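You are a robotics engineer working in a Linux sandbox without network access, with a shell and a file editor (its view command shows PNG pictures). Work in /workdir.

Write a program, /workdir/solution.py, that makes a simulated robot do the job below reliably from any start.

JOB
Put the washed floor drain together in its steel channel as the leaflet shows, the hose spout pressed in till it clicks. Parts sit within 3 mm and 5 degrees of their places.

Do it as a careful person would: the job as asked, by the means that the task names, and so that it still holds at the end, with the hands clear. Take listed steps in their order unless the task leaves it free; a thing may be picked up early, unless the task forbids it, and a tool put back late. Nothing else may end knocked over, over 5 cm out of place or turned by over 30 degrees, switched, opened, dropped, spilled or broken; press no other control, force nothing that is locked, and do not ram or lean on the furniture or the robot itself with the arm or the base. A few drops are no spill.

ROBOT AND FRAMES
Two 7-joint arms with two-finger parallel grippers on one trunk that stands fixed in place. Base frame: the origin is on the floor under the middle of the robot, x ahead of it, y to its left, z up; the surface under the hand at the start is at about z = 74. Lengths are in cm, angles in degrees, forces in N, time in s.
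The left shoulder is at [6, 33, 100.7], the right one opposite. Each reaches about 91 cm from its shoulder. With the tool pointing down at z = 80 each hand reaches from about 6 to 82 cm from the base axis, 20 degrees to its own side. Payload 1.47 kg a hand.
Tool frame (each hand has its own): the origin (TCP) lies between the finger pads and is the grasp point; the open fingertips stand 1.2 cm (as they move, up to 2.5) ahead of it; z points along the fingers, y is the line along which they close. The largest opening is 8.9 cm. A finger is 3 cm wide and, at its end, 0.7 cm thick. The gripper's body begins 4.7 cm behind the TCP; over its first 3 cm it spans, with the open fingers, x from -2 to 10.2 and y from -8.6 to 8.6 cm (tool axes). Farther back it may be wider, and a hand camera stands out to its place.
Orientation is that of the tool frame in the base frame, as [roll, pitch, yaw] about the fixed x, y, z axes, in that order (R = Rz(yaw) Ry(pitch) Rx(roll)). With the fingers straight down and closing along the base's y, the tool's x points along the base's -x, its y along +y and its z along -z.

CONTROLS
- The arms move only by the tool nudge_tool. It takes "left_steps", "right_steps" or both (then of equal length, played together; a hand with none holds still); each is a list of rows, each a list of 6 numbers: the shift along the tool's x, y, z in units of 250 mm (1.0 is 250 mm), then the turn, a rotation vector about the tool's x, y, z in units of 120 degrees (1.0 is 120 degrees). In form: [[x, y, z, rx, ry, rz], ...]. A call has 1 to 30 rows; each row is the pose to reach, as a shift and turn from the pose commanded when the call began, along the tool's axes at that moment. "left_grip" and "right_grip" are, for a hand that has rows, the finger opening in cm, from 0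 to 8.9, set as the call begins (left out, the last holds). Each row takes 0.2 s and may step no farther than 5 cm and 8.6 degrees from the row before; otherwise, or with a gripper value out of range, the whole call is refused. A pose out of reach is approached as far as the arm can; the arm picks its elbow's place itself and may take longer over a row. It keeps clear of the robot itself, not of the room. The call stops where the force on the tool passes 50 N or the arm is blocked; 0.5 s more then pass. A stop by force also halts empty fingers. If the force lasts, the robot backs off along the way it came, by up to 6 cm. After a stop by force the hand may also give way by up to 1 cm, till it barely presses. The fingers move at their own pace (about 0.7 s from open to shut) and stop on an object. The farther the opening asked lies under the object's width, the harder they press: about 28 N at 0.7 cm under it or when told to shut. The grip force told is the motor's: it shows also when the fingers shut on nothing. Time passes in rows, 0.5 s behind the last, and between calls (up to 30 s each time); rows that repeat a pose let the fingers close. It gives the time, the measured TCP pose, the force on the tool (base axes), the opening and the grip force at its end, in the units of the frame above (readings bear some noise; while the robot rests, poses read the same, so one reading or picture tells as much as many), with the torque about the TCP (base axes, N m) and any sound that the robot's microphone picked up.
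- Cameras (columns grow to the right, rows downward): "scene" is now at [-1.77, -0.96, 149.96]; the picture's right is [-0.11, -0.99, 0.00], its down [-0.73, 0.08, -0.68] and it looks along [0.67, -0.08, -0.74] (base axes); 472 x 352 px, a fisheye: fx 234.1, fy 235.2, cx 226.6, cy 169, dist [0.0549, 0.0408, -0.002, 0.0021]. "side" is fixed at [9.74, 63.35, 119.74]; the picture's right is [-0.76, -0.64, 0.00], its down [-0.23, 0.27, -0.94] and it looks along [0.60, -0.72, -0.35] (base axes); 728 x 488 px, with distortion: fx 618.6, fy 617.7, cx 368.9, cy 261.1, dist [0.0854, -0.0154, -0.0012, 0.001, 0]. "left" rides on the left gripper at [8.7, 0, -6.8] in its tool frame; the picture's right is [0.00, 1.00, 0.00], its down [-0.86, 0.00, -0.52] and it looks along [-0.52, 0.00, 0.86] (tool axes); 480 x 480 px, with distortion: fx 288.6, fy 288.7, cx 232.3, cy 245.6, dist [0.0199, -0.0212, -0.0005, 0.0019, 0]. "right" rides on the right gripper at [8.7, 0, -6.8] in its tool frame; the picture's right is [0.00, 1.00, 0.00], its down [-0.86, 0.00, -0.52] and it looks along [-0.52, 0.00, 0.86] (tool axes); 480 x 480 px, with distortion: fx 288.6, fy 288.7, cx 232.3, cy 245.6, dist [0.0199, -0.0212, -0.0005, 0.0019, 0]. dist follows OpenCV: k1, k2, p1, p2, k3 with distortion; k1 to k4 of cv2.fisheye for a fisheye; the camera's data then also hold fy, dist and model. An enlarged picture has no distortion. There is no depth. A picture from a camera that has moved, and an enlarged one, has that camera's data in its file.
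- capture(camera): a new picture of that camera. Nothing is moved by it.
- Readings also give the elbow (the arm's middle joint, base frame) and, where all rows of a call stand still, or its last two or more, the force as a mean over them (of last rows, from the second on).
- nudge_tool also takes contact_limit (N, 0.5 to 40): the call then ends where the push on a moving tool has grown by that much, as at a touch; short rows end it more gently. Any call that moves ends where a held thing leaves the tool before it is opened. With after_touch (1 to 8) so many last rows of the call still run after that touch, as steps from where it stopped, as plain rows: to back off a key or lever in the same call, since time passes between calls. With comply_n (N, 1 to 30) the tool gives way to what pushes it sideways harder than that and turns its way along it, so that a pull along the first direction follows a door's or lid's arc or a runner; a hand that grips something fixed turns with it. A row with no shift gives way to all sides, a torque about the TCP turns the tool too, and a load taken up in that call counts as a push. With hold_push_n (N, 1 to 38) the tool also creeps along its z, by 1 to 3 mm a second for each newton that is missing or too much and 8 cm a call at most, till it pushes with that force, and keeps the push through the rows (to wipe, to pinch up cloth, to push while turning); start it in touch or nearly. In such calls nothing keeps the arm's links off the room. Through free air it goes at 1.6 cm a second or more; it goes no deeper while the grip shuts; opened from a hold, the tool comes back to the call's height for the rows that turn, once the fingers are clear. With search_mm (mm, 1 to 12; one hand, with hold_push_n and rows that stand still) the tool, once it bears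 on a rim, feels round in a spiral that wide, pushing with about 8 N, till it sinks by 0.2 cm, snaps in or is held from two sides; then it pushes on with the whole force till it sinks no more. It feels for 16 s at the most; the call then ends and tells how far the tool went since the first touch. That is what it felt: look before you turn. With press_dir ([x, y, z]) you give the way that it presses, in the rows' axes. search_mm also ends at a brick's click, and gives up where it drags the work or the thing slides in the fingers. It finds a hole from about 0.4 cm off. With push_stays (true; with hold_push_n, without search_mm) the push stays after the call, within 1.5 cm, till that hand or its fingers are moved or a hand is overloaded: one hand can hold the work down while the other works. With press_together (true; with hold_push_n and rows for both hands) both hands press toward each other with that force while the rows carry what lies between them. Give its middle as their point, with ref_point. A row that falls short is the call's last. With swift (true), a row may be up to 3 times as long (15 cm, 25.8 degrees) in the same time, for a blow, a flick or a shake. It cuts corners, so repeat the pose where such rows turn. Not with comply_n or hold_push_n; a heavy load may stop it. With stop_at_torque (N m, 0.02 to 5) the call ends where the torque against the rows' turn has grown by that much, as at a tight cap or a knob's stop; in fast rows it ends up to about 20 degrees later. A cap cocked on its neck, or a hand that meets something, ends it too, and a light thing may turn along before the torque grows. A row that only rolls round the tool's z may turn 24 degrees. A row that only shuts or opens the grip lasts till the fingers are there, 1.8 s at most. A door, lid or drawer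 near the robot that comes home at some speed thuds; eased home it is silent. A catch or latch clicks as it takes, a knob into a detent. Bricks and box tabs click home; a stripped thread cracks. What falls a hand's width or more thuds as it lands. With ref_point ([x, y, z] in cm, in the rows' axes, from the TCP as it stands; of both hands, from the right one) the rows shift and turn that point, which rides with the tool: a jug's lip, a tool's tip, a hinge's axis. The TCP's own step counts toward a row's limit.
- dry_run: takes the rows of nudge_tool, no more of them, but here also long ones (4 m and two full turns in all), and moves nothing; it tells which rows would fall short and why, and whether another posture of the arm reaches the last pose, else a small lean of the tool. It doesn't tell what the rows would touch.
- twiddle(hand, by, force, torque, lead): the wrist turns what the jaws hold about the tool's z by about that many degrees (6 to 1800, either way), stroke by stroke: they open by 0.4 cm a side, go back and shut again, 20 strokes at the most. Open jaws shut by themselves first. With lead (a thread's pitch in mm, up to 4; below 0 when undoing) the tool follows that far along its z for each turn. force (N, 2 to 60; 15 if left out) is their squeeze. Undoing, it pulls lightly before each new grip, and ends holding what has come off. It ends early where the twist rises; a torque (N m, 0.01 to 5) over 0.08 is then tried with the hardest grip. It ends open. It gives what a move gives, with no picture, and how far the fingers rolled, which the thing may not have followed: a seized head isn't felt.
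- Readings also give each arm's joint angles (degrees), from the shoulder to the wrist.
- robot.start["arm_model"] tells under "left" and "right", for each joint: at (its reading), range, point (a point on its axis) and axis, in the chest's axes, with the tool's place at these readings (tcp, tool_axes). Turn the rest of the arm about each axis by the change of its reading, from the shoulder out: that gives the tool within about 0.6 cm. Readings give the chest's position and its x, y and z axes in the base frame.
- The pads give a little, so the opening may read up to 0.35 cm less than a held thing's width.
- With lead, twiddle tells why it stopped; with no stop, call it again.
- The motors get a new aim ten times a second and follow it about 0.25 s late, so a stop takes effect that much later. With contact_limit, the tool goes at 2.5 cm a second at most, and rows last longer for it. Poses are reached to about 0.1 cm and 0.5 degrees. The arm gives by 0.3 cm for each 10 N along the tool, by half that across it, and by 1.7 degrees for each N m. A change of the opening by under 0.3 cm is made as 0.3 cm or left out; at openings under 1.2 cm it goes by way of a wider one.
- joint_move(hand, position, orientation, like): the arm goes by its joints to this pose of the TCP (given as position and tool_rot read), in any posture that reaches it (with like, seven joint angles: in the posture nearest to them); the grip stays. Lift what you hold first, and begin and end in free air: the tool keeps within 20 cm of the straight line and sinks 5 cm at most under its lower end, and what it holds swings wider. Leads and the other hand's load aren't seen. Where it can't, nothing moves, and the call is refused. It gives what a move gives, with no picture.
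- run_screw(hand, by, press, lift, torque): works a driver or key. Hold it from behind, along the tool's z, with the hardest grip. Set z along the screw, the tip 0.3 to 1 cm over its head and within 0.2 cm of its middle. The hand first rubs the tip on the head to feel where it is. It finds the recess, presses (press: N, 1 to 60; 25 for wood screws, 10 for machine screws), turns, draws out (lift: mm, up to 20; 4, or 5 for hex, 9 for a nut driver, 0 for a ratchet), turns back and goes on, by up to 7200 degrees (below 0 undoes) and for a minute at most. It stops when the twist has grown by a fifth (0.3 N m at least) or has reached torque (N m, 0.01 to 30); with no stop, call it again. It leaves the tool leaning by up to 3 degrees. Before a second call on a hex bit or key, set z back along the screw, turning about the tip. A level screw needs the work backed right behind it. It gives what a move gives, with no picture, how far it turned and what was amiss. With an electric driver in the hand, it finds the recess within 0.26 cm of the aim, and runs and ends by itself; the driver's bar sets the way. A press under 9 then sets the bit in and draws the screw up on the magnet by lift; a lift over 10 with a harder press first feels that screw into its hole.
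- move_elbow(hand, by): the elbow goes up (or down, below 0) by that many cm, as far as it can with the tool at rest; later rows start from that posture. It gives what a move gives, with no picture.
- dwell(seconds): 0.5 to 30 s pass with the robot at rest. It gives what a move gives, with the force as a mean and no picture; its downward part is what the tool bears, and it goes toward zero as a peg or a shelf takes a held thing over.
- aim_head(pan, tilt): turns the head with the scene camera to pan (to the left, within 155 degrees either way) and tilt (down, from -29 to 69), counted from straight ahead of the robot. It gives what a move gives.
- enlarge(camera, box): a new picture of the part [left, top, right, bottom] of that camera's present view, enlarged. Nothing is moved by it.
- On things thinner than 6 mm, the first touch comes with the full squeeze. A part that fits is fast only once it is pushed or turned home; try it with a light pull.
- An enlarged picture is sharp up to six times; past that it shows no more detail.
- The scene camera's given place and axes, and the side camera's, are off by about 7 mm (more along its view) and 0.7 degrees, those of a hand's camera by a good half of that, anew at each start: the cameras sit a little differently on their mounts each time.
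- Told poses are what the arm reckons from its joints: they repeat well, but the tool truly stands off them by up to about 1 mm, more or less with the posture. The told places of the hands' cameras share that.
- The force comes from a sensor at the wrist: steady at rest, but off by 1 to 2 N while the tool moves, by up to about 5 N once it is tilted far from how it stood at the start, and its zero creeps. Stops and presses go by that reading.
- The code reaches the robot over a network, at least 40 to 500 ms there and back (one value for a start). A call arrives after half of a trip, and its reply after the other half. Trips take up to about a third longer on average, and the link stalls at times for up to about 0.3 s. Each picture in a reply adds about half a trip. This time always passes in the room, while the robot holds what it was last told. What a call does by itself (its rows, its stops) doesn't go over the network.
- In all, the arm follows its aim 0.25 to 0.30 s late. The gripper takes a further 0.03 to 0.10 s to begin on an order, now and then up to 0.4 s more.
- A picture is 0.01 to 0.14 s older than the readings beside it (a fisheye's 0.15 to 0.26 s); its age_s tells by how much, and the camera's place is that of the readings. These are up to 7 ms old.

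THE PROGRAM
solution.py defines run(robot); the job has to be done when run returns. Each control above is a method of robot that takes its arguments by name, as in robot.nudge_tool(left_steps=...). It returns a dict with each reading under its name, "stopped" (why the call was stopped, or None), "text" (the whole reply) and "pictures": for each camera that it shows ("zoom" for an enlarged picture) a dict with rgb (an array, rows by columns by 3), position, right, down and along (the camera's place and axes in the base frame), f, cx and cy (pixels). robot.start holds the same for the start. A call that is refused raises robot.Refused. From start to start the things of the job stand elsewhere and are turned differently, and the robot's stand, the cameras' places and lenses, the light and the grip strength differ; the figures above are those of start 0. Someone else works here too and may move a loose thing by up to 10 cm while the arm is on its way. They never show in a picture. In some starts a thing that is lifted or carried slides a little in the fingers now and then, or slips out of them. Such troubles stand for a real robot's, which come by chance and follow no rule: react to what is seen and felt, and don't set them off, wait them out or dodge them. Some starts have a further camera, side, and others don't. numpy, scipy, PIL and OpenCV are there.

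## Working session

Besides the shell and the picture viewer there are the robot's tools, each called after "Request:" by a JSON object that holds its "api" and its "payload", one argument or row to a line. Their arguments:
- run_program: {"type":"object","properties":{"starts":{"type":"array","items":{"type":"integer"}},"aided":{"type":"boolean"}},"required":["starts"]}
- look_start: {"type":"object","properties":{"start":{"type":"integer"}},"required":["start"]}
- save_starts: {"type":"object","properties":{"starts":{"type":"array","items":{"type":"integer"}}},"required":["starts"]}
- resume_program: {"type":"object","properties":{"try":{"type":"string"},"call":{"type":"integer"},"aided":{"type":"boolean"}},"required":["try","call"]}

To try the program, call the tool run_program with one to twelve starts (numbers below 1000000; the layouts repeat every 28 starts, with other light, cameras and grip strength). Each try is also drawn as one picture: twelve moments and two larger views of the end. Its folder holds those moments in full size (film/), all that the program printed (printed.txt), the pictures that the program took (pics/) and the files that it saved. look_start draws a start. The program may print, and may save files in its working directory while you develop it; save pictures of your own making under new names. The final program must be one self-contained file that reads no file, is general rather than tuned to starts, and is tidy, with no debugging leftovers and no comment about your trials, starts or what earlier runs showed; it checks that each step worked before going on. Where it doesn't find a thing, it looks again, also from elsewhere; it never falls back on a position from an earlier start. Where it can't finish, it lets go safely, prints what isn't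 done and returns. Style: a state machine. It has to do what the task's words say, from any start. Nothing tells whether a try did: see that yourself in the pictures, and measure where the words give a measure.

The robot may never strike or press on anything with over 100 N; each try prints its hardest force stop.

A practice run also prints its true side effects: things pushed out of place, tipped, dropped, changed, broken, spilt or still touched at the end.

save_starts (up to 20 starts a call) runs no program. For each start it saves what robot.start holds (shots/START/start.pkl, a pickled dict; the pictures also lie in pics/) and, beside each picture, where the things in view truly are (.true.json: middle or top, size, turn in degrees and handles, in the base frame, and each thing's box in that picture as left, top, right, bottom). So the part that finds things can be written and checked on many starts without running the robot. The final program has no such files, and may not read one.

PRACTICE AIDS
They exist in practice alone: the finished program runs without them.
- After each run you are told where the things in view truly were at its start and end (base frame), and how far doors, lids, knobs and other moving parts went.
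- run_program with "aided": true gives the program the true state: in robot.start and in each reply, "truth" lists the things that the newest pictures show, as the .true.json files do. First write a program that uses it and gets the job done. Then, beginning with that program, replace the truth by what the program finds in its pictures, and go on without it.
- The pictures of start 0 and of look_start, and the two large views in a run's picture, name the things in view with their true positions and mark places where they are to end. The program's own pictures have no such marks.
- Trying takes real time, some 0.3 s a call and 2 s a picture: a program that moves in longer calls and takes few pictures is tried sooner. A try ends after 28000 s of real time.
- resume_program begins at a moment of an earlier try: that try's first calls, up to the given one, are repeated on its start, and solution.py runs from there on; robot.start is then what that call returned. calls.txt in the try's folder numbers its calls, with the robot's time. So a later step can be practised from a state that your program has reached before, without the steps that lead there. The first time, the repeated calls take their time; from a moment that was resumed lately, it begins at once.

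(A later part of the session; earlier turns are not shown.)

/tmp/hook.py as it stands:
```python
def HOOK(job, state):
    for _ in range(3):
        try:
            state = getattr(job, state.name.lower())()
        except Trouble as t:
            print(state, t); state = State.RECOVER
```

```bash
cd /workdir && wc -l dev/src/* && cat dev/src/60_job*
```

```text
   247 dev/src/10_geometry.py
    58 dev/src/20_gripper.py
   209 dev/src/25_parts.py
   291 dev/src/30_vision.py
   261 dev/src/40_planning.py
   215 dev/src/50_hand.py
   843 dev/src/60_job.py
  2124 total


# ---------------------------------------------------------------- the job

class State(Enum):
    PREPARE = auto()
    SURVEY = auto()
    CALIBRATE = auto()
    TAKE_STOCK = auto()
    NEXT_PART = auto()
    SEARCH = auto()
    FIND = auto()
    PLAN = auto()
    MAKE_ROOM = auto()
    DRAW_NEAR = auto()
    PICK = auto()
    INSPECT = auto()
    HAND_OVER = auto()
    PUT_DOWN = auto()
    SEAT = auto()
    CHECK = auto()
    PRESS = auto()
    REVIEW = auto()
    PUSH_BACK = auto()
    RECOVER = auto()
    LET_GO = auto()
    FINISH = auto()
    END = auto()


AFTER_TROUBLE = {State.PUSH_BACK: State.FINISH, State.LET_GO: State.FINISH, State.FINISH: State.END}


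@dataclass
class Move:
    """A planned step: the state that carries it out, with the hand, the grip, the pose and the route that it needs."""
    cost: float = np.inf
    state: State = None
    hand: Hand = None
    grip: Grip = None
    target: np.ndarray = None
    route: np.ndarray = None


def cheapest(moves):
    return min(moves, key=lambda move: move.cost, default=Move())


@dataclass
class Effort:
    """What has been tried with the present part, so that no failure is repeated in the same way."""
    clicks: int = 0             # those heard before it
    steps: int = 0
    troubles: int = 0
    troubles_in_hand: int = 0
    searches: int = 0
    presses: int = 0
    last_seen: np.ndarray = None
    picks: list = field(default_factory=list)
    refusing_seats: list = field(default_factory=list)
    false_spots: list = field(default_factory=list)
    poor_views: list = field(default_factory=list)


TABLE = 74
# Where a hand looks over the table from, round by round: x, y (to its own side), z, heading (outward), lean.
OVERVIEWS = ((50, 20, 112, 0, 42), (56, 38, 111, -10, 36), (44, 24, 112, 0, 12), (44, 46, 112, 20, 40),
             (42, 4, 112, 0, 36), (62, 14, 111, 0, 22))
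HEAD_PANS = (0, 12, -12)
CALIBRATION_LEANS = ((45, 55), (0, 10), (0, 10), (0, 10), (45, 55))
GLIMPSED, SURE, PLAIN = 1.2, 1.4, 1.9   # scores by which a thing counts as seen from afar, from close by, beyond doubt
SUPPORTED = 0.36                        # the share of its outline that has to show where a thing is expected
# How a held part may have slid: along the tool's x and z, and about its y.
SMALL_SLIPS = ((0, 0, 0), (0, 0, 14), (0, 0, -14), (0.6, 0, 0), (-0.6, 0, 0), (0, 0.6, 0))
LARGE_SLIPS = tuple(product((0, -1.2, 1.2), (0, 1), (0, -20, 20, -40, 40, -65, 65)))
NUDGES = ((0, 0), (0, 0.15), (0, -0.15), (0.15, 0), (-0.15, 0))
PUSHES = (24, 33, 40)
GIVE = 0.07                             # how far arm and fingers give, in cm for each newton
GRIP_ERROR = 0.15                       # by how much a grip may turn out tighter at the seat than it was planned
SHOVE = 4                               # how far the channel is pushed at a time to make room
ASTRAY = 4.5                            # from farther off its place than this, it is pushed back in the end
DRAW = 6                                # how far a part is drawn nearer at a time
MOST_STEPS = 100                        # for one part


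class Job:
    def __init__(self, robot):
        self.link = Link(robot)
        self.hands = left, right = Hand(self.link, 'left'), Hand(self.link, 'right')
        left.other, right.other = right, left
        self.table = TABLE
        self.leaflet, self.channel = Thing(KINDS['leaflet']), Thing(KINDS['channel'])
        self.parts = [Thing(KINDS[name]) for name in ORDER]
        self.grate = self.parts[ORDER.index('grate')]
        self.hand, self.part, self.move, self.effort = left, None, None, Effort()
        self.overviews, self.rounds, self.reviews, self.calibrated, self.lost = [], 0, 0, False, False
        self.shoved = np.zeros(3)

    def run(self, state=State.PREPARE):
        while state is not State.END:
            self.effort.steps += 1
            if self.effort.steps > MOST_STEPS and state is not State.FINISH:
                state = State.LET_GO
            try:
                state = getattr(self, state.name.lower())()
            except (Trouble, ValueError, IndexError, cv2.error) as trouble:     # also a degenerate view or plan
                print(f'{state.name}: {trouble}')
                self.lost |= isinstance(trouble, Lost)
                state = AFTER_TROUBLE.get(state, State.RECOVER)
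        missing = [part.kind.name for part in self.parts if not part.done]
        print('Not done: ' + ', '.join(missing) if missing else 'The drain is put together.')

    # ---- what is known

    def others(self, *things):
        return [t for t in (self.leaflet, self.channel, *self.parts) if t.pose is not None and t not in things]

    def scene(self, *without):
        return Scene(self.table, self.others(*without, *(hand.load for hand in self.hands)))

    @property
    def drain(self):
        return [self.channel] + [part for part in self.parts if part.done]

    @property
    def cover(self):
        """The thing by which the drain's place is told: the grate once it is on, till then the channel."""
        return self.grate if self.grate.done else self.channel

    @property
    def free_seats(self):
        """The poses in the channel's frame that the present part may end in."""
        kind = self.part.kind
        taken = [part.seat for part in self.drain if part.kind is kind]
        return np.concatenate([seat @ kind.spins for seat in kind.seats if all(apart(seat, T)[0] > 1 for T in taken)])

    @property
    def clicked(self):
        return self.link.clicks > self.effort.clicks

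    def misfit(self, part):
        """A part's shift from its seat, and its angle to it."""
        T = inv(self.channel.pose) @ part.pose
        angle = apart(part.seat, T)[1] if part.kind.spin else angle_between(T[:3, 2], UP)
        return put(T, part.shape.middle) - put(part.seat, part.shape.middle), angle

    def entered(self, part):
        """Whether a part stands in the guide that leads to its seat."""
        off, angle = self.misfit(part)
        return norm(off[:2]) < 0.8 and off[2] < part.kind.mouth + 0.3 and angle < 16

    def place_drain(self, T):
        """Takes T for the cover's pose, and moves the whole drain with it."""
        cover = self.cover
        T = min(T @ cover.kind.spins, key=lambda spun: apart(spun, cover.pose)[1])
        self.channel.pose = flattened(T if cover is self.channel else T @ inv(cover.seat))
        for part in self.drain[1:]:
            part.pose = self.channel.pose @ part.seat

    def nearest_hand(self, point):
        return min(self.hands, key=lambda hand: norm(point - hand.arm.shoulder) - 5 * (hand is self.hand))

    def use(self, hand):
        hand.other.park(self.scene())
        self.hand = hand
        return hand

    # ---- measuring and handling

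    def take_overviews(self):
        x, y, z, heading, lean = OVERVIEWS[self.rounds % len(OVERVIEWS)]
        self.rounds += 1
        self.overviews = []
        for hand in (self.hand, self.hand.other):
            goal = shift(x, y * hand.arm.side, z) @ aim(heading * hand.arm.side, lean)
            self.use(hand).travel(goal, self.scene(), WIDEST)
            self.overviews.append(hand.look())
            if hand.camera.table_tint is None:
                hand.camera.table_tint = np.median(self.overviews[-1].tint()[0][100:300].reshape(-1, 2), axis=0)

    def score(self, kind, T, views, others):
        """How well the views bear out a thing, less what speaks against that place."""
        middle = put(T, kind.shape.middle)
        disproved = sum(norm(middle - spot) < 2.5 for spot in self.effort.false_spots)
        colourless = kind.colour == 'grey' and kind.seats and middle[2] > self.table + 6
        absurd = len(views) > 1 and self.calibrated and not Scene(self.table, others).bears(kind.shape, T)
        return judge(kind, T, views, others) - 0.3 * disproved + 0.3 * bool(colourless) - 0.6 * absurd

    def spot(self, things, spread):
        """Looks for these things in the overviews; the best matches get their places first."""
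        others, found = self.others(), []
        for kind, view in product(dict.fromkeys(thing.kind for thing in things), self.overviews):
            for T in search(kind, view, np.array([62, view.eye[1], self.table]), 45, others, spread):
                found.append((self.score(kind, T, self.overviews, others), Thing(kind, T)))
        for score, match in sorted(found, key=lambda pair: -pair[0]):
            wanted = [thing for thing in things if thing.kind is match.kind and thing.pose is None]
            if score > GLIMPSED and wanted and not any(match.overlaps(other) for other in self.others()):
                wanted[0].pose = match.pose

    def spot_leaflet(self):
        """Looks for the leaflet, whose print faces the robot, with the head's camera: only that one sees all of it."""
        kind, others = self.leaflet.kind, self.others(self.leaflet)
        self.link.call('aim_head', pan=HEAD_PANS[self.rounds % len(HEAD_PANS)], tilt=44)
        picture = self.link.call('enlarge', camera='scene', box=[100, 45, 355, 300])['pictures']['zoom']
        view = View.of(picture, Camera(), np.vstack([hand.balls for hand in self.hands]))
        matcher = Matcher(view, kind, np.array([85, 0, self.table]), others)
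        rests = np.array([kind.resting(*kind.tilts, heading) for heading in range(-40, 41, 8)])
        guesses = [matcher.best(shift(85, y, self.table + z) @ rests, 15)[1]
                   for y, z in product((-25, 0, 25), (0, -2.5, 2.5))]
        T, support = best_fit(LEAFLET, guesses, [view], others, (3, 3, 3, 0.02, 0.02, 0.3))
        if support > SUPPORTED and judge(kind, T, [view], others) > SURE:
            self.leaflet.pose = shift(*T[:2, 3], self.table) @ kind.resting(*kind.tilts, heading_of(T))

    def measure_leaflet(self):
        """Draws the leaflet's pose onto the overviews, which show its foot."""
        leaflet = self.leaflet
        if leaflet.pose is not None:
            guesses = [shift(x, y, 0) @ leaflet.pose for x, y in product((0, -2, 2), repeat=2)]
            T, support = best_fit(LEAFLET, guesses, self.overviews, self.others(leaflet), ON_TABLE)
            leaflet.pose = T if support > SUPPORTED + 0.14 else leaflet.pose

    def ranked(self, poses, views):
        """Poses of the present part with their scores, the likeliest first."""
        kind, others = self.part.kind, self.others(self.part)
        scored = [(self.score(kind, T, views, others), T) for T in poses
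                  if not any(Thing(kind, T).overlaps(other) for other in others if other.kind is kind)]
        return sorted(scored, key=lambda pair: -pair[0]) or [(0, None)]

    def refitted(self, ranking, views, spread):
        """The best of a ranking's first poses once they are fitted to all these views, with its score."""
        shape, others = self.part.shape, self.others(self.part)
        poses = [best_fit(shape, [T], views, others, spread)[0] for score, T in ranking[:4] if score]
        return self.ranked(poses, views)[0]

    def measure_drain(self, views, least=SUPPORTED):
        cover = self.cover
        T, support = best_fit(cover.shape, [cover.pose], views, self.others(cover), LEVEL)
        if support < (least if apart(T, cover.pose)[0] < 0.3 else SUPPORTED):
            raise Trouble('the channel is not where it was')
        self.place_drain(T)

    def search_drain(self, view, spread):
        """The cover's pose in a view, wherever it may have been moved; None if it does not show."""
        cover, others = self.cover, self.others(*self.drain)
        poses = search(cover.kind, view, cover.pose[:3, 3], 14, others, spread, 2)
        poses.append(best_fit(cover.shape, [cover.pose], [view], others, spread)[0])
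        T = max(poses, key=lambda T: judge(cover.kind, T, [view], others))
        if fit(cover.shape, T, [view], others, spread, FINE)[1] > SUPPORTED:
            return min(T @ cover.kind.spins, key=lambda spun: apart(spun, cover.pose)[1])
        return None

    def spot_loose_grate(self, view):
        """Looks whether the grate lies askew on the channel and hides it."""
        grate, others = self.grate, self.others(self.grate, *self.drain)
        if not (grate.done or grate is self.part) or any(hand.load is grate for hand in self.hands):
            return False
        poses = search_tumbled(grate.kind, view, [put(self.channel.pose, (0, 0, 11.6))], 8, others)
        T, support = best_fit(GRATE, poses, [view], others, LOOSE)
        if support > SUPPORTED + 0.08:
            grate.pose, grate.done = T, False
        return grate.pose is T

    def locate_drain(self, hand):
        """Finds the drain afresh, in two views that agree; returns them."""
        views, found = [], []
        for _ in range(4):
            views.append(hand.look_at(self.channel.top, self.scene(), views, margin=2 if found else 12))
            T = self.search_drain(views[-1], LEVEL)
            if T is None and self.spot_loose_grate(views[-1]):
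                T = self.search_drain(views[-1], LEVEL)
            if T is not None:
                found = [view for view in found if apart(T, self.cover.pose)[0] < 1] + views[-1:]
                self.place_drain(T)
            if len(found) == 2:
                self.measure_drain(found)
                return found
        raise Trouble('the channel does not show')

    def measure_load(self, hand, views):
        """Finds how the held part sits in the fingers."""
        part, tool = hand.load, hand.pose
        for slips in (SMALL_SLIPS, LARGE_SLIPS):
            guesses = [tool @ shift(x, 0, z) @ turn('y', a) @ inv(hand.grip.pose) for x, z, a in slips]
            T, support = best_fit(part.shape, guesses, views, self.others(part), IN_HAND, tool[:3, :3])
            if support > SUPPORTED + 0.08:
                break
        if support < SUPPORTED:
            raise Trouble(f'the {part.kind.name} does not show in the fingers')
        part.pose, hand.grip = T, replace(hand.grip, pose=inv(T) @ tool)

    def leave(self, climb):
        """Lets go and rises; a part that clings to a finger is gripped again."""
        hand, part = self.hand, self.part
        hand.release(hand.grip.width + LOOSENING)
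        inward = put(inv(hand.grip.pose), part.shape.middle)[1]
        if abs(inward) > 1.5 and not part.kind.spin:
            hand.move(hand.pose @ shift(0, np.sign(inward) * LOOSENING / 2, 0))
            hand.set_fingers(hand.grip.width + 2 * LOOSENING)
            if part.middle[2] < self.table + 3:     # a leaning finger stays wedged in the bore till it is set upright
                tips = hand.pose @ shift(0, 0, fingertip(hand.width))
                hand.feel(shift(tips[:3, 3]) @ aim(heading_of(tips)) @ inv(tips) @ hand.pose, 8, 0.3)
< truncated lines 311-561 >
...          return State.SEARCH
        part.pose = T
        return State.FIND

    def find(self):
        """Looks at the part from two sides, to know where and how it lies."""
        part, kind, effort = self.part, self.part.kind, self.effort
        if part.pose is None:
            return State.SEARCH
        hand, others, middle = self.use(self.nearest_hand(part.middle)), self.others(part), part.middle
        views = [hand.look_at(part.top, self.scene(), effort.poor_views[-2:], margin=4)]
        resting = self.ranked(search(kind, views[0], np.r_[middle[:2], self.table], 4, others, count=2), views)
        tumbled = [(0, None)]
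        if resting[0][0] < PLAIN:
            poses = search_tumbled(kind, views[0], [middle], 3, others, 5)
            tumbled = self.ranked(poses + [best_fit(kind.shape, [part.pose], views, others, LOOSE)[0]], views)
        score = max(resting[0][0], tumbled[0][0])
        if score > GLIMPSED:
            part.pose = (resting if resting[0][0] == score else tumbled)[0][1]
            views.append(hand.look_at(part.top, self.scene(), views, margin=4))
            resting, tumbled = self.refitted(resting, views, LEVEL), self.refitted(tumbled, views, LOOSE)
            score, T = resting if resting[0] > tumbled[0] - 0.08 else tumbled
        if score < SURE:
            effort.false_spots.append(middle)
            effort.poor_views.append(views[0])
            part.pose = part.pose if effort.last_seen is None else None
            return State.SEARCH
        part.pose, effort.searches, effort.last_seen = T, 0, None
        part.seat = min(self.free_seats, key=lambda seat: apart(self.channel.pose @ seat, T) @ (1, 0.02))
        return State.CHECK if self.entered(part) else State.PLAN

    def plan(self):
        """Chooses hand and grip: one that also seats the part if it can be, else one that leads to such a grip."""
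        grips, best = self.part.kind.grips, Move()
        for pick in self.picks([grip for grip in grips if grip.final], lambda: best.cost):
            best = cheapest([best, replace(pick, cost=pick.cost + self.plan_seat(pick.hand, pick.grip).cost)])
        if best.cost > 8:
            best = self.plan_detour(grips, cheapest([best, self.plan_room()]))
        if best.cost > 12:
            best = self.plan_detour(self.part.pinches(), best)
        if np.isinf(best.cost) and self.part.middle[2] < self.table + 4:
            best = self.plan_draw()
        if np.isinf(best.cost):
            raise Trouble(f'there is no way to take the {self.part.kind.name}')
        self.move = best
        return best.state

    def make_room(self):
        """Pushes the channel off a part that lies too close to it to be taken."""
        self.shove()
        return State.FIND

    def draw_near(self):
        """Draws a part toward the robot when it lies too far off to be taken."""
        part, hand, start, way = self.part, self.use(self.move.hand), self.move.target, self.move.route
        opening = self.move.grip.width
        hand.travel(shift(0, 0, HEADROOM + 1.8) @ start, self.scene(), opening)
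        if not hand.feel(shift(0, 0, 0.5 * (part is self.grate)) @ start, 6, 0.4):
            raise Trouble('the fingers met something')
        if part is not self.grate:
            hand.set_fingers(2 * part.shape.half[0] - 1)
            hand.feel(way @ hand.pose, 8, 0.4)
            hand.set_fingers(opening)
        elif hand.feel(shift(0, 0, -1.6) @ start, 6, 0.15):
            raise Trouble('the grate is not where it was')
        else:
            down = (-UP @ hand.pose[:3, :3]).tolist()
            hand.play([hand.pose] * 3 + line(hand.pose, way @ hand.pose, 0.4, 2), hold_push_n=10, press_dir=down)
        part.pose = way @ part.pose
        hand.rise(4)
        return State.FIND

    def pick(self):
        part, grip, hand, effort = self.part, self.move.grip, self.use(self.move.hand), self.effort
        planned, relative, top = part.pose, inv(part.pose) @ self.move.target, self.move.route[-1]
        aside = top[:3, 3] * (1, 1, 0)
        hand.travel(top @ self.move.target, self.scene(), grip.opening)
        for stop in (aside if aside.any() else 3 * UP, 0 * UP, None):
            view = hand.look(part.middle, part.shape.radius + 1.5)
            part.pose, support = fit(part.shape, part.pose, [view], self.others(part), ON_TABLE)
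            if support < SUPPORTED - 0.06 or (apart(part.pose, planned) > (0.8, 8)).any():
                part.pose = planned
                effort.picks.append(self.move.target)
                raise Lost(f'the {part.kind.name} is not where it was')
            if stop is not None and not hand.feel(shift(stop) @ part.pose @ relative, 6, 0.5 if stop.any() else 0.3):
                effort.picks.append(self.move.target)
                raise Trouble('the fingers met something')
        hand.trim(part.pose @ relative)
        effort.picks.append(self.move.target)
        effort.clicks, effort.troubles_in_hand, effort.presses = self.link.clicks, 0, 0
        part.pose = part.swivelled(grip.swivel)
        hand.take(part, grip)
        for way in [aside + 0.3 * UP] * int(aside.any()) + [2 * UP]:
            if not hand.feel(shift(way) @ hand.pose, 12, 0.4):
                hand.release(grip.opening)
                raise Trouble(f'the {part.kind.name} is caught')
        hand.rise(top[2, 3] - 2)
        return State.INSPECT

    def inspect(self):
        """Looks at the part in the fingers and decides how it goes on from there."""
        hand, part = self.hand, self.part
        self.measure_load(hand, [hand.look(part.middle, part.shape.radius + 1.5)])
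        self.move = self.plan_seat(hand, hand.grip)
        if np.isinf(self.move.cost):
            self.move = self.plan_regrip(hand, hand.grip, self.seating_grips(hand.other))
        if np.isinf(self.move.cost):
            raise Trouble(f'there is no way on with the {part.kind.name}')
        return self.move.state

    def hand_over(self):
        part, grip, giver, taker = self.part, self.move.grip, self.use(self.hand), self.hand.other
        giver.travel(self.move.target @ giver.grip.pose, self.scene())
        taker.travel(part.pose @ grip.pose @ shift(0, 0, -STANDOFF), self.scene(), grip.opening)
        for back in (3, 0):
            self.measure_load(giver, [hand.look(part.middle, part.shape.radius + 1.5) for hand in self.hands])
            if (apart(part.pose, self.move.target) > (1, 10)).any():
                raise Trouble(f'the {part.kind.name} has slid in the fingers')
            if not taker.feel(part.pose @ grip.pose @ shift(0, 0, -back), 5, 0.3):
                raise Trouble('the hands met')
        taker.trim(part.pose @ grip.pose)
        taker.take(part, grip)
        self.hand = taker
        giver.release(giver.grip.opening)
        giver.move(giver.pose @ shift(0, 0, -STANDOFF))
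        giver.park(self.scene())
        return State.INSPECT

    def put_down(self):
        hand, place = self.use(self.hand), self.move.target
        hand.travel(shift(0, 0, HEADROOM + 1.8) @ place @ hand.grip.pose, self.scene())
        if hand.feel(shift(0, 0, 1) @ place @ hand.grip.pose, 5, 0.5):
            hand.feel(shift(0, 0, -0.2) @ place @ hand.grip.pose, 4, 0.15)
        self.effort.picks.clear()
        self.leave(HEADROOM + 1.8)
        return State.FIND

    def seat(self):
        part, kind, hand = self.part, self.part.kind, self.use(self.hand)

        def goal(height, nudge=(0, 0)):
            return self.channel.pose @ shift(*nudge, height) @ part.seat @ hand.grip.pose

        def height():
            return part.pose[2, 3] - (self.channel.pose @ part.seat)[2, 3]

        part.seat = self.move.target
        climb = self.scene().climb(kind.shape, self.channel.pose @ part.seat)
        if kind.shape is GRATE:
            self.uncover_drain()
        hand.travel(goal(climb), self.scene())
        if kind.shape is not GRATE:
            self.measure_drain([hand.look()])
        for nudge in NUDGES:
            for above, force in ((kind.mouth + 0.6, 5), (kind.mouth + 0.6, None)):
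                self.measure_load(hand, [hand.look(part.middle, kind.shape.radius + 1.5)])
                if (apart(hand.pose, goal(height())) > (1.2, 5)).any():
                    hand.rise(climb - height())
                    return State.INSPECT
                if not force:
                    hand.trim(goal(above, nudge))
                elif not hand.feel(goal(above, nudge), force, 0.4):
                    raise Trouble(f'the {kind.name} met something on its way down')
            for force in (4.5, 11):
                free = hand.feel(goal(kind.entry - (0.15 if kind.entry else 0.7), nudge), force, 0.15)
                if free and not kind.entry and height() < -0.4:
                    raise Trouble(f'nothing bears the {kind.name}')
                if height() < kind.entry + 0.3:
                    self.leave(climb)
                    return State.CHECK
            hand.rise(kind.mouth + 0.6 - height())
        self.effort.refusing_seats.append(part.seat)
        raise Trouble(f'the {kind.name} does not go in')

    def uncover_drain(self):
        """Lets the free hand measure the channel, which the held grate hides from the other."""
        hand = self.hand
        if beside(put(inv(self.channel.pose) @ self.part.pose, GRATE.sparse)) < 0:
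            hand.travel(shift(0, 20 * hand.arm.side, 0) @ hand.pose, self.scene())
        self.locate_drain(hand.other)
        hand.other.park(self.scene())

    def check(self):
        """Measures the part against its place, from two sides."""
        part, kind, hand, effort, views = self.part, self.part.kind, self.hand, self.effort, []
        for _ in range(2):
            views.append(hand.look_at(part.top, self.scene(), effort.poor_views[-2:] + views, margin=5))
        self.measure_drain(views, SUPPORTED - 0.12)
        seat = self.channel.pose @ part.seat
        guesses = seat, part.pose, shift(0, 0, kind.mouth) @ seat
        T, support = best_fit(kind.shape, guesses, views, self.others(part), LOOSE)
        if support < SUPPORTED:
            effort.poor_views += views
            raise Trouble(f'the {kind.name} does not show in its place')
        part.pose = T
        off, angle = self.misfit(part)
        snug = self.clicked if kind.clicks else off[2] < 0.1 and angle < 1.5
        if norm(off) < 0.26 and angle < 3.5 and (snug or not kind.pusher or effort.presses >= 2):
            part.done = True
            print(f'The {kind.name} sits within {10 * norm(off):.1f} mm and {angle:.1f} degrees of its place.')
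            return State.NEXT_PART
        return State.PRESS if kind.pusher and self.entered(part) and effort.presses < len(PUSHES) else State.PLAN

    def press(self):
        """Pushes the part home with both fingertips, harder each time."""
        part, kind, scene = self.part, self.part.kind, self.scene(self.part)
        opening, height = kind.pusher
        places, moves = self.channel.pose @ part.seat @ kind.spins, []
        for hand, lean in product(self.hands, (0, 10, 20)):
            tips = Grip(shift(0, 0, height) @ fingertips(0, lean, opening), opening)
            cost, i = plan_release(hand.arm, tips, places, scene, 7)
            if i is not None:
                cost += lean / 5 + (hand is not self.hand)
                moves.append(Move(cost, State.PRESS, hand, tips, places[i] @ tips.pose))
        if not moves:
            raise Trouble(f'the {kind.name} cannot be reached to press it')
        hand, home = self.use(cheapest(moves).hand), cheapest(moves).target
        relative, above = inv(self.channel.pose) @ home, max(self.misfit(part)[0][2], 0) + 0.7
        hand.travel(shift(0, 0, 7.5) @ home, self.scene(), opening)
        self.measure_drain([hand.look()])
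        home = self.channel.pose @ relative
        hand.feel(shift(0, 0, above) @ home, 5, 0.4)
        for force in PUSHES[self.effort.presses:]:
            if hand.asked != opening:
                hand.set_fingers(opening)
            hand.trim(shift(0, 0, above) @ home)
            hand.feel(shift(0, 0, -0.3 - GIVE * force) @ home, force, 0.18)
            hand.release(opening + LOOSENING)
            hand.move(shift(0, 0, above) @ home)
            if self.clicked or not kind.clicks:
                break
        self.effort.presses += 1
        hand.rise(7)
        part.pose = self.channel.pose @ part.seat
        return State.CHECK

    def review(self):
        """Before the grate hides them: are the basket and the combs still in their places?"""
        self.reviews += 1
        views = self.locate_drain(self.hand)
        for part in self.drain[1:]:
            if not part.kind.pusher:
                part.pose, support = fit(part.shape, part.pose, views, self.others(part), LOOSE)
                off, angle = self.misfit(part)
                part.done = support > SUPPORTED - 0.06 and norm(off) < 0.28 and angle < 4.5
        return State.FIND if all(part.done for part in self.parts[:self.parts.index(self.part)]) else State.NEXT_PART

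    def push_back(self):
        """Brings the channel back to its place if it had to be pushed far."""
        if norm(self.shoved) <= ASTRAY:
            return State.FINISH
        self.move = self.plan_shove(lambda way: norm(self.shoved) - norm(self.shoved + way), self.others(*self.drain))
        if np.isinf(self.move.cost):
            raise Trouble('the channel cannot be pushed back')
        self.shove()
        return State.PUSH_BACK

    def recover(self):
        """Gets the hands clear and looks afresh; a part that gives trouble in the fingers is laid down."""
        holder, effort = next((hand for hand in self.hands if hand.load), None), self.effort
        if not self.calibrated:
            return State.SURVEY
        if self.lost and self.part.pose is not None:
            effort.last_seen, effort.searches, self.part.pose = self.part.middle, 0, None
        for hand in self.hands:
            hand.back_off(self.scene())
        self.hand = holder or self.hand
        self.locate_drain(self.use(self.hand))
        self.lost, effort.troubles = False, effort.troubles + 1
        if holder:
            effort.troubles_in_hand += 1
            self.move = self.plan_put_down(holder, holder.grip) if effort.troubles_in_hand % 3 == 0 else Move()
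            return self.move.state if np.isfinite(self.move.cost) else State.INSPECT
        return State.FIND if self.part and effort.troubles % 3 else State.TAKE_STOCK

    def let_go(self):
        """Lays down whatever is held."""
        for hand in self.hands:
            if hand.load:
                self.hand, self.move = hand, self.plan_put_down(hand, hand.grip)
                if np.isfinite(self.move.cost):
                    self.put_down()
        return State.FINISH

    def finish(self):
        for hand in (self.hand, self.hand.other):
            hand.park(self.scene())
        return State.END


def run(robot):
    Job(robot).run()
```

```bash
cd /workdir && cat dev/src/50_hand* && cat dev/build.sh && cat dev/resume.py
```

```text
# ---------------------------------------------------------------- the robot

class Trouble(Exception):
    """A step did not work out."""


class Lost(Trouble):
    """The part is not where it should be."""


class Link:
    """The robot's controls, with its latest readings and a count of the clicks it has heard."""

    def __init__(self, robot):
        self.robot, self.reading, self.clicks = robot, dict(robot.start), 0

    def call(self, control, **arguments):
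        try:
            reply = getattr(self.robot, control)(**arguments)
        except self.robot.Refused as refusal:
            raise Trouble(f'{control} was refused: {refusal}') from refusal
        self.reading.update(reply)
        self.clicks += bool(re.search('heard:.*(snap|click)', reply['text']))
        return reply


class Hand:
    """One arm with its gripper and camera, and the part that it holds."""

    def __init__(self, link, name):
        self.link, self.name, self.arm, self.camera = link, name, Arm(link.reading, name), Camera()
        self.bias = np.zeros(3)     # added to its readings, so that both hands agree on where the channel is
        self.lens = View.of(link.reading['pictures'][name], Camera(), None)
        self.lens_pose = inv(self.pose) @ self.lens.told
        self.home = shift(30, 50 * self.arm.side, 108) @ aim(0, 15)
        self.other = self.load = self.grip = None
        self.asked = WIDEST

    def read(self, what):
        return np.array(self.link.reading[f'{self.name}_{what}'], float)

    @property
    def pose(self):
        return shift(self.read('position') + self.bias) @ turn('xyz', self.read('tool_rot'))

    @property
    def posture(self):
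        return self.read('joint angles')

    @property
    def width(self):
        return float(self.read('width'))

    @property
    def balls(self):
        return np.vstack([placed(sweep(self.width), self.pose), self.arm.limbs(self.posture[None])[0]])

    @property
    def load_balls(self):
        """What it holds, as balls in the tool's frame."""
        points = put(inv(self.grip.pose), self.load.shape.sparse) if self.load else np.zeros((0, 3))
        return dots(points, 0.3)

    @property
    def bulk(self):
        return np.vstack([self.balls, placed(self.load_balls, self.pose)])

    def look(self, point=None, radius=None):
        """A picture of the surroundings of a point, or of all that the camera sees."""
        size = self.lens.size.min()
        corner, side = np.zeros(2), size
        if point is not None:
            local = put(inv(self.pose @ self.lens_pose @ self.camera.mount), point)
            depth = max(local[2], 1)
            side = np.clip(2 * radius * self.lens.focus * norm(local) / depth ** 2, size / 5, size)
            corner = np.clip(local[:2] / depth * self.lens.focus + self.lens.centre - side / 2, 0, size - side)
        reply = self.link.call('enlarge', camera=self.name, box=[int(v) for v in (*corner, *(corner + side))])
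        view = View.of(reply['pictures']['zoom'], self.camera, np.vstack([self.balls, self.other.balls]))
        view.told = shift(self.bias) @ view.told
        self.mind_loads()
        return view

    def mind_loads(self):
        """Keeps track of what the hands hold, and notices when it is gone."""
        for hand in (self.other, self):
            part = hand.load
            if part:
                part.pose = hand.pose @ inv(hand.grip.pose)
                if hand.width < hand.asked + 0.2:
                    hand.load = None
                    raise Lost(f'the {part.kind.name} has slipped out of the fingers')

    def play(self, poses, opening=None, **options):
        """Runs through these poses; tells whether it got to the end."""
        if opening is not None:
            options[f'{self.name}_grip'] = self.asked = float(np.clip(opening, 0, WIDEST))
        for chunk in np.array_split(poses, (len(poses) + 29) // 30):
            start = self.pose
            rows = [np.r_[put(inv(start), T[:3, 3]) / 25, rotation_vector(start, T) / 120].tolist() for T in chunk]
            reply = self.link.call('nudge_tool', **{f'{self.name}_steps': rows}, **options)
            options.pop(f'{self.name}_grip', None)
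            self.mind_loads()
            if reply['stopped'] or (apart(self.pose, chunk[-1]) > (1, 4)).any():
                return False
        return True

    def set_fingers(self, opening):
        self.play([self.pose] * 4, opening)

    def take(self, part, grip):
        self.set_fingers(grip.width - 1)
        if not -0.55 < self.width - grip.width < 0.35:
            raise Trouble(f'the fingers closed to {self.width:.1f} cm on the {part.kind.name}')
        self.load, self.grip = part, replace(grip, pose=inv(part.pose) @ self.pose)

    def release(self, opening):
        self.load = None
        self.set_fingers(opening)

    def back_off(self, scene):
        """Gets clear of whatever it was near to, and unwinds an arm that has twisted out of its usual posture."""
        if not self.load and self.read('grip_force') > 2.5:
            self.set_fingers(self.width + LOOSENING)
        if gap(self.bulk, self.other.bulk) < 4 and not self.load:
            self.move(self.pose @ shift(0, 0, -STANDOFF))
        self.lift(scene)
        q, cost = self.arm.solve(shift(0, 0, 9) @ self.pose[None])
        if np.isfinite(cost[0]) and np.abs(q[0] - self.posture).max() > 70 and gap(self.bulk, self.other.bulk) > 15:
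            self.rise(9)
            self.swing(self.pose)

    def move(self, goal):
        """Goes straight to goal through free air; coming off a push, that takes a second go."""
        for _ in range(2):
            if self.play(line(self.pose, goal, 2, 4) + [goal]):
                return
            if self.link.reading['stopped']:
                break
        raise Trouble(f'the {self.name} hand was held up')

    def feel(self, goal, force, step):
        """Goes straight toward goal until the force has grown by so much; tells whether it got there."""
        return self.play(line(self.pose, goal, step, 2), contact_limit=force)

    def trim(self, goal):
        """Takes out what is left between the tool and goal."""
        if (apart(self.pose, goal) > (0.07, 0.4)).any():
            self.move(goal)

    def rise(self, height):
        if height > 0.1:
            self.move(shift(0, 0, height) @ self.pose)

    def lift(self, scene):
        """Rises to the travelling height."""
        self.rise(scene.aloft().table + 1 - (self.bulk[:, 2] - self.bulk[:, 3]).min())

    def swing(self, goal):
        """Goes to goal by its joints, into the posture that the planner reckons with; this takes much free air."""
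        angles = Rotation.from_matrix(goal[:3, :3]).as_euler('xyz', degrees=True)
        self.link.call('joint_move', hand=self.name, position=(goal[:3, 3] - self.bias).tolist(),
                       orientation=angles.tolist(), like=self.arm.solve(goal[None])[0][0].tolist())
        self.link.call('dwell', seconds=0.5)
        self.mind_loads()
        if (apart(self.pose, goal) > (1, 4)).any():
            raise Trouble(f'the {self.name} hand did not arrive')

    def raise_elbow(self):
        """Brings the elbow back up if it has drifted aside."""
        q, cost = self.arm.solve(self.pose[None])
        if np.isinf(cost[0]) or norm(self.arm.forward(q)[1][0, 3] - self.read('elbow')) > 5:
            self.link.call('move_elbow', hand=self.name, by=15)
            self.mind_loads()

    def way_to(self, goal, scene, opening=None):
        width = max(self.width, opening or 0)
        return plan_way(self.arm, self.posture, goal, width, self.load_balls, scene, self.other.bulk)

    def travel(self, goal, scene, opening=None):
        """Goes to goal around everything in the scene; where it falls short, it plans anew."""
        self.lift(scene)
        for _ in range(3):
            way = self.way_to(goal, scene.aloft(), opening)
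            if way is None:
                raise Trouble(f'there is no free way for the {self.name} hand')
            rows, stride = [self.pose], (2.2, 4.5) if self.load else (3.2, 6.5)
            for T, following in zip(way, [*way[1:], goal]):
                if (apart(rows[-1], following) > stride).any():
                    rows.append(T)
            for leg in np.array_split(rows[1:] + [goal, goal], len(rows) // 13 + 1):
                arrived, opening = self.play(leg, opening), None
                if 'force' in (self.link.reading['stopped'] or ''):
                    raise Trouble(f'the {self.name} hand met something')
                self.raise_elbow()
                if not arrived:
                    break
            else:
                return
        raise Trouble(f'the {self.name} hand did not arrive')

    def park(self, scene):
        if apart(self.pose, self.home)[0] > 3:
            self.travel(self.home, scene)

    def look_at(self, points, scene, earlier=(), margin=2, leans=()):
        """Goes to where these points show well, at one of these leans if it can, and takes a picture of them."""
        middle = points.mean(0)
        for choice in filter(len, (leans, range(-30, 61, 15))):
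            for goal in plan_looks(self, points, scene, earlier, choice):
                if self.way_to(goal, scene) is not None:
                    self.travel(goal, scene)
                    return self.look(middle, norm(points - middle, axis=1).max() + margin)
        raise Trouble(f'the {self.name} hand finds no place to look from')
#!/bin/sh
# build.sh final | dev [extra.py]
cd /workdir
cat dev/src/*.py > /tmp/solution.py
[ "$1" = dev ] && cat dev/debug_tail.py $2 >> /tmp/solution.py
cp /tmp/solution.py solution.py
python -m pyflakes solution.py 2>/dev/null | head; python -c "import ast;ast.parse(open('solution.py').read())"; wc -l solution.py
# resume.py RUN CALL STATE [hook.py] -> builds solution.py that continues from that snapshot (state: find/plan/inspect/check/press/next_part)
import sys, pickle, zlib, base64, glob, os, numpy as np
run=glob.glob(f'/workdir/runs/{sys.argv[1]}*')[0]; call=int(sys.argv[2]); name=sys.argv[3]
start=pickle.load(open(run+'/start.pkl','rb'))
start['pictures']={k:dict(v,rgb=v['rgb']*0) for k,v in start['pictures'].items() if k in('left','right')}
snap=pickle.load(open(sorted(f for f in glob.glob(f'{run}/s*_{name}.pkl') if int(os.path.basename(f)[1:4])<=call)[-1],'rb'))
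open('/tmp/res.py','w').write('RESUME = %r\n'%base64.b64encode(zlib.compress(pickle.dumps((start,snap,name,call)))).decode()+(open(sys.argv[4]).read() if len(sys.argv)>4 else ''))
os.system('/workdir/dev/build.sh dev /tmp/res.py'); print(run)
```

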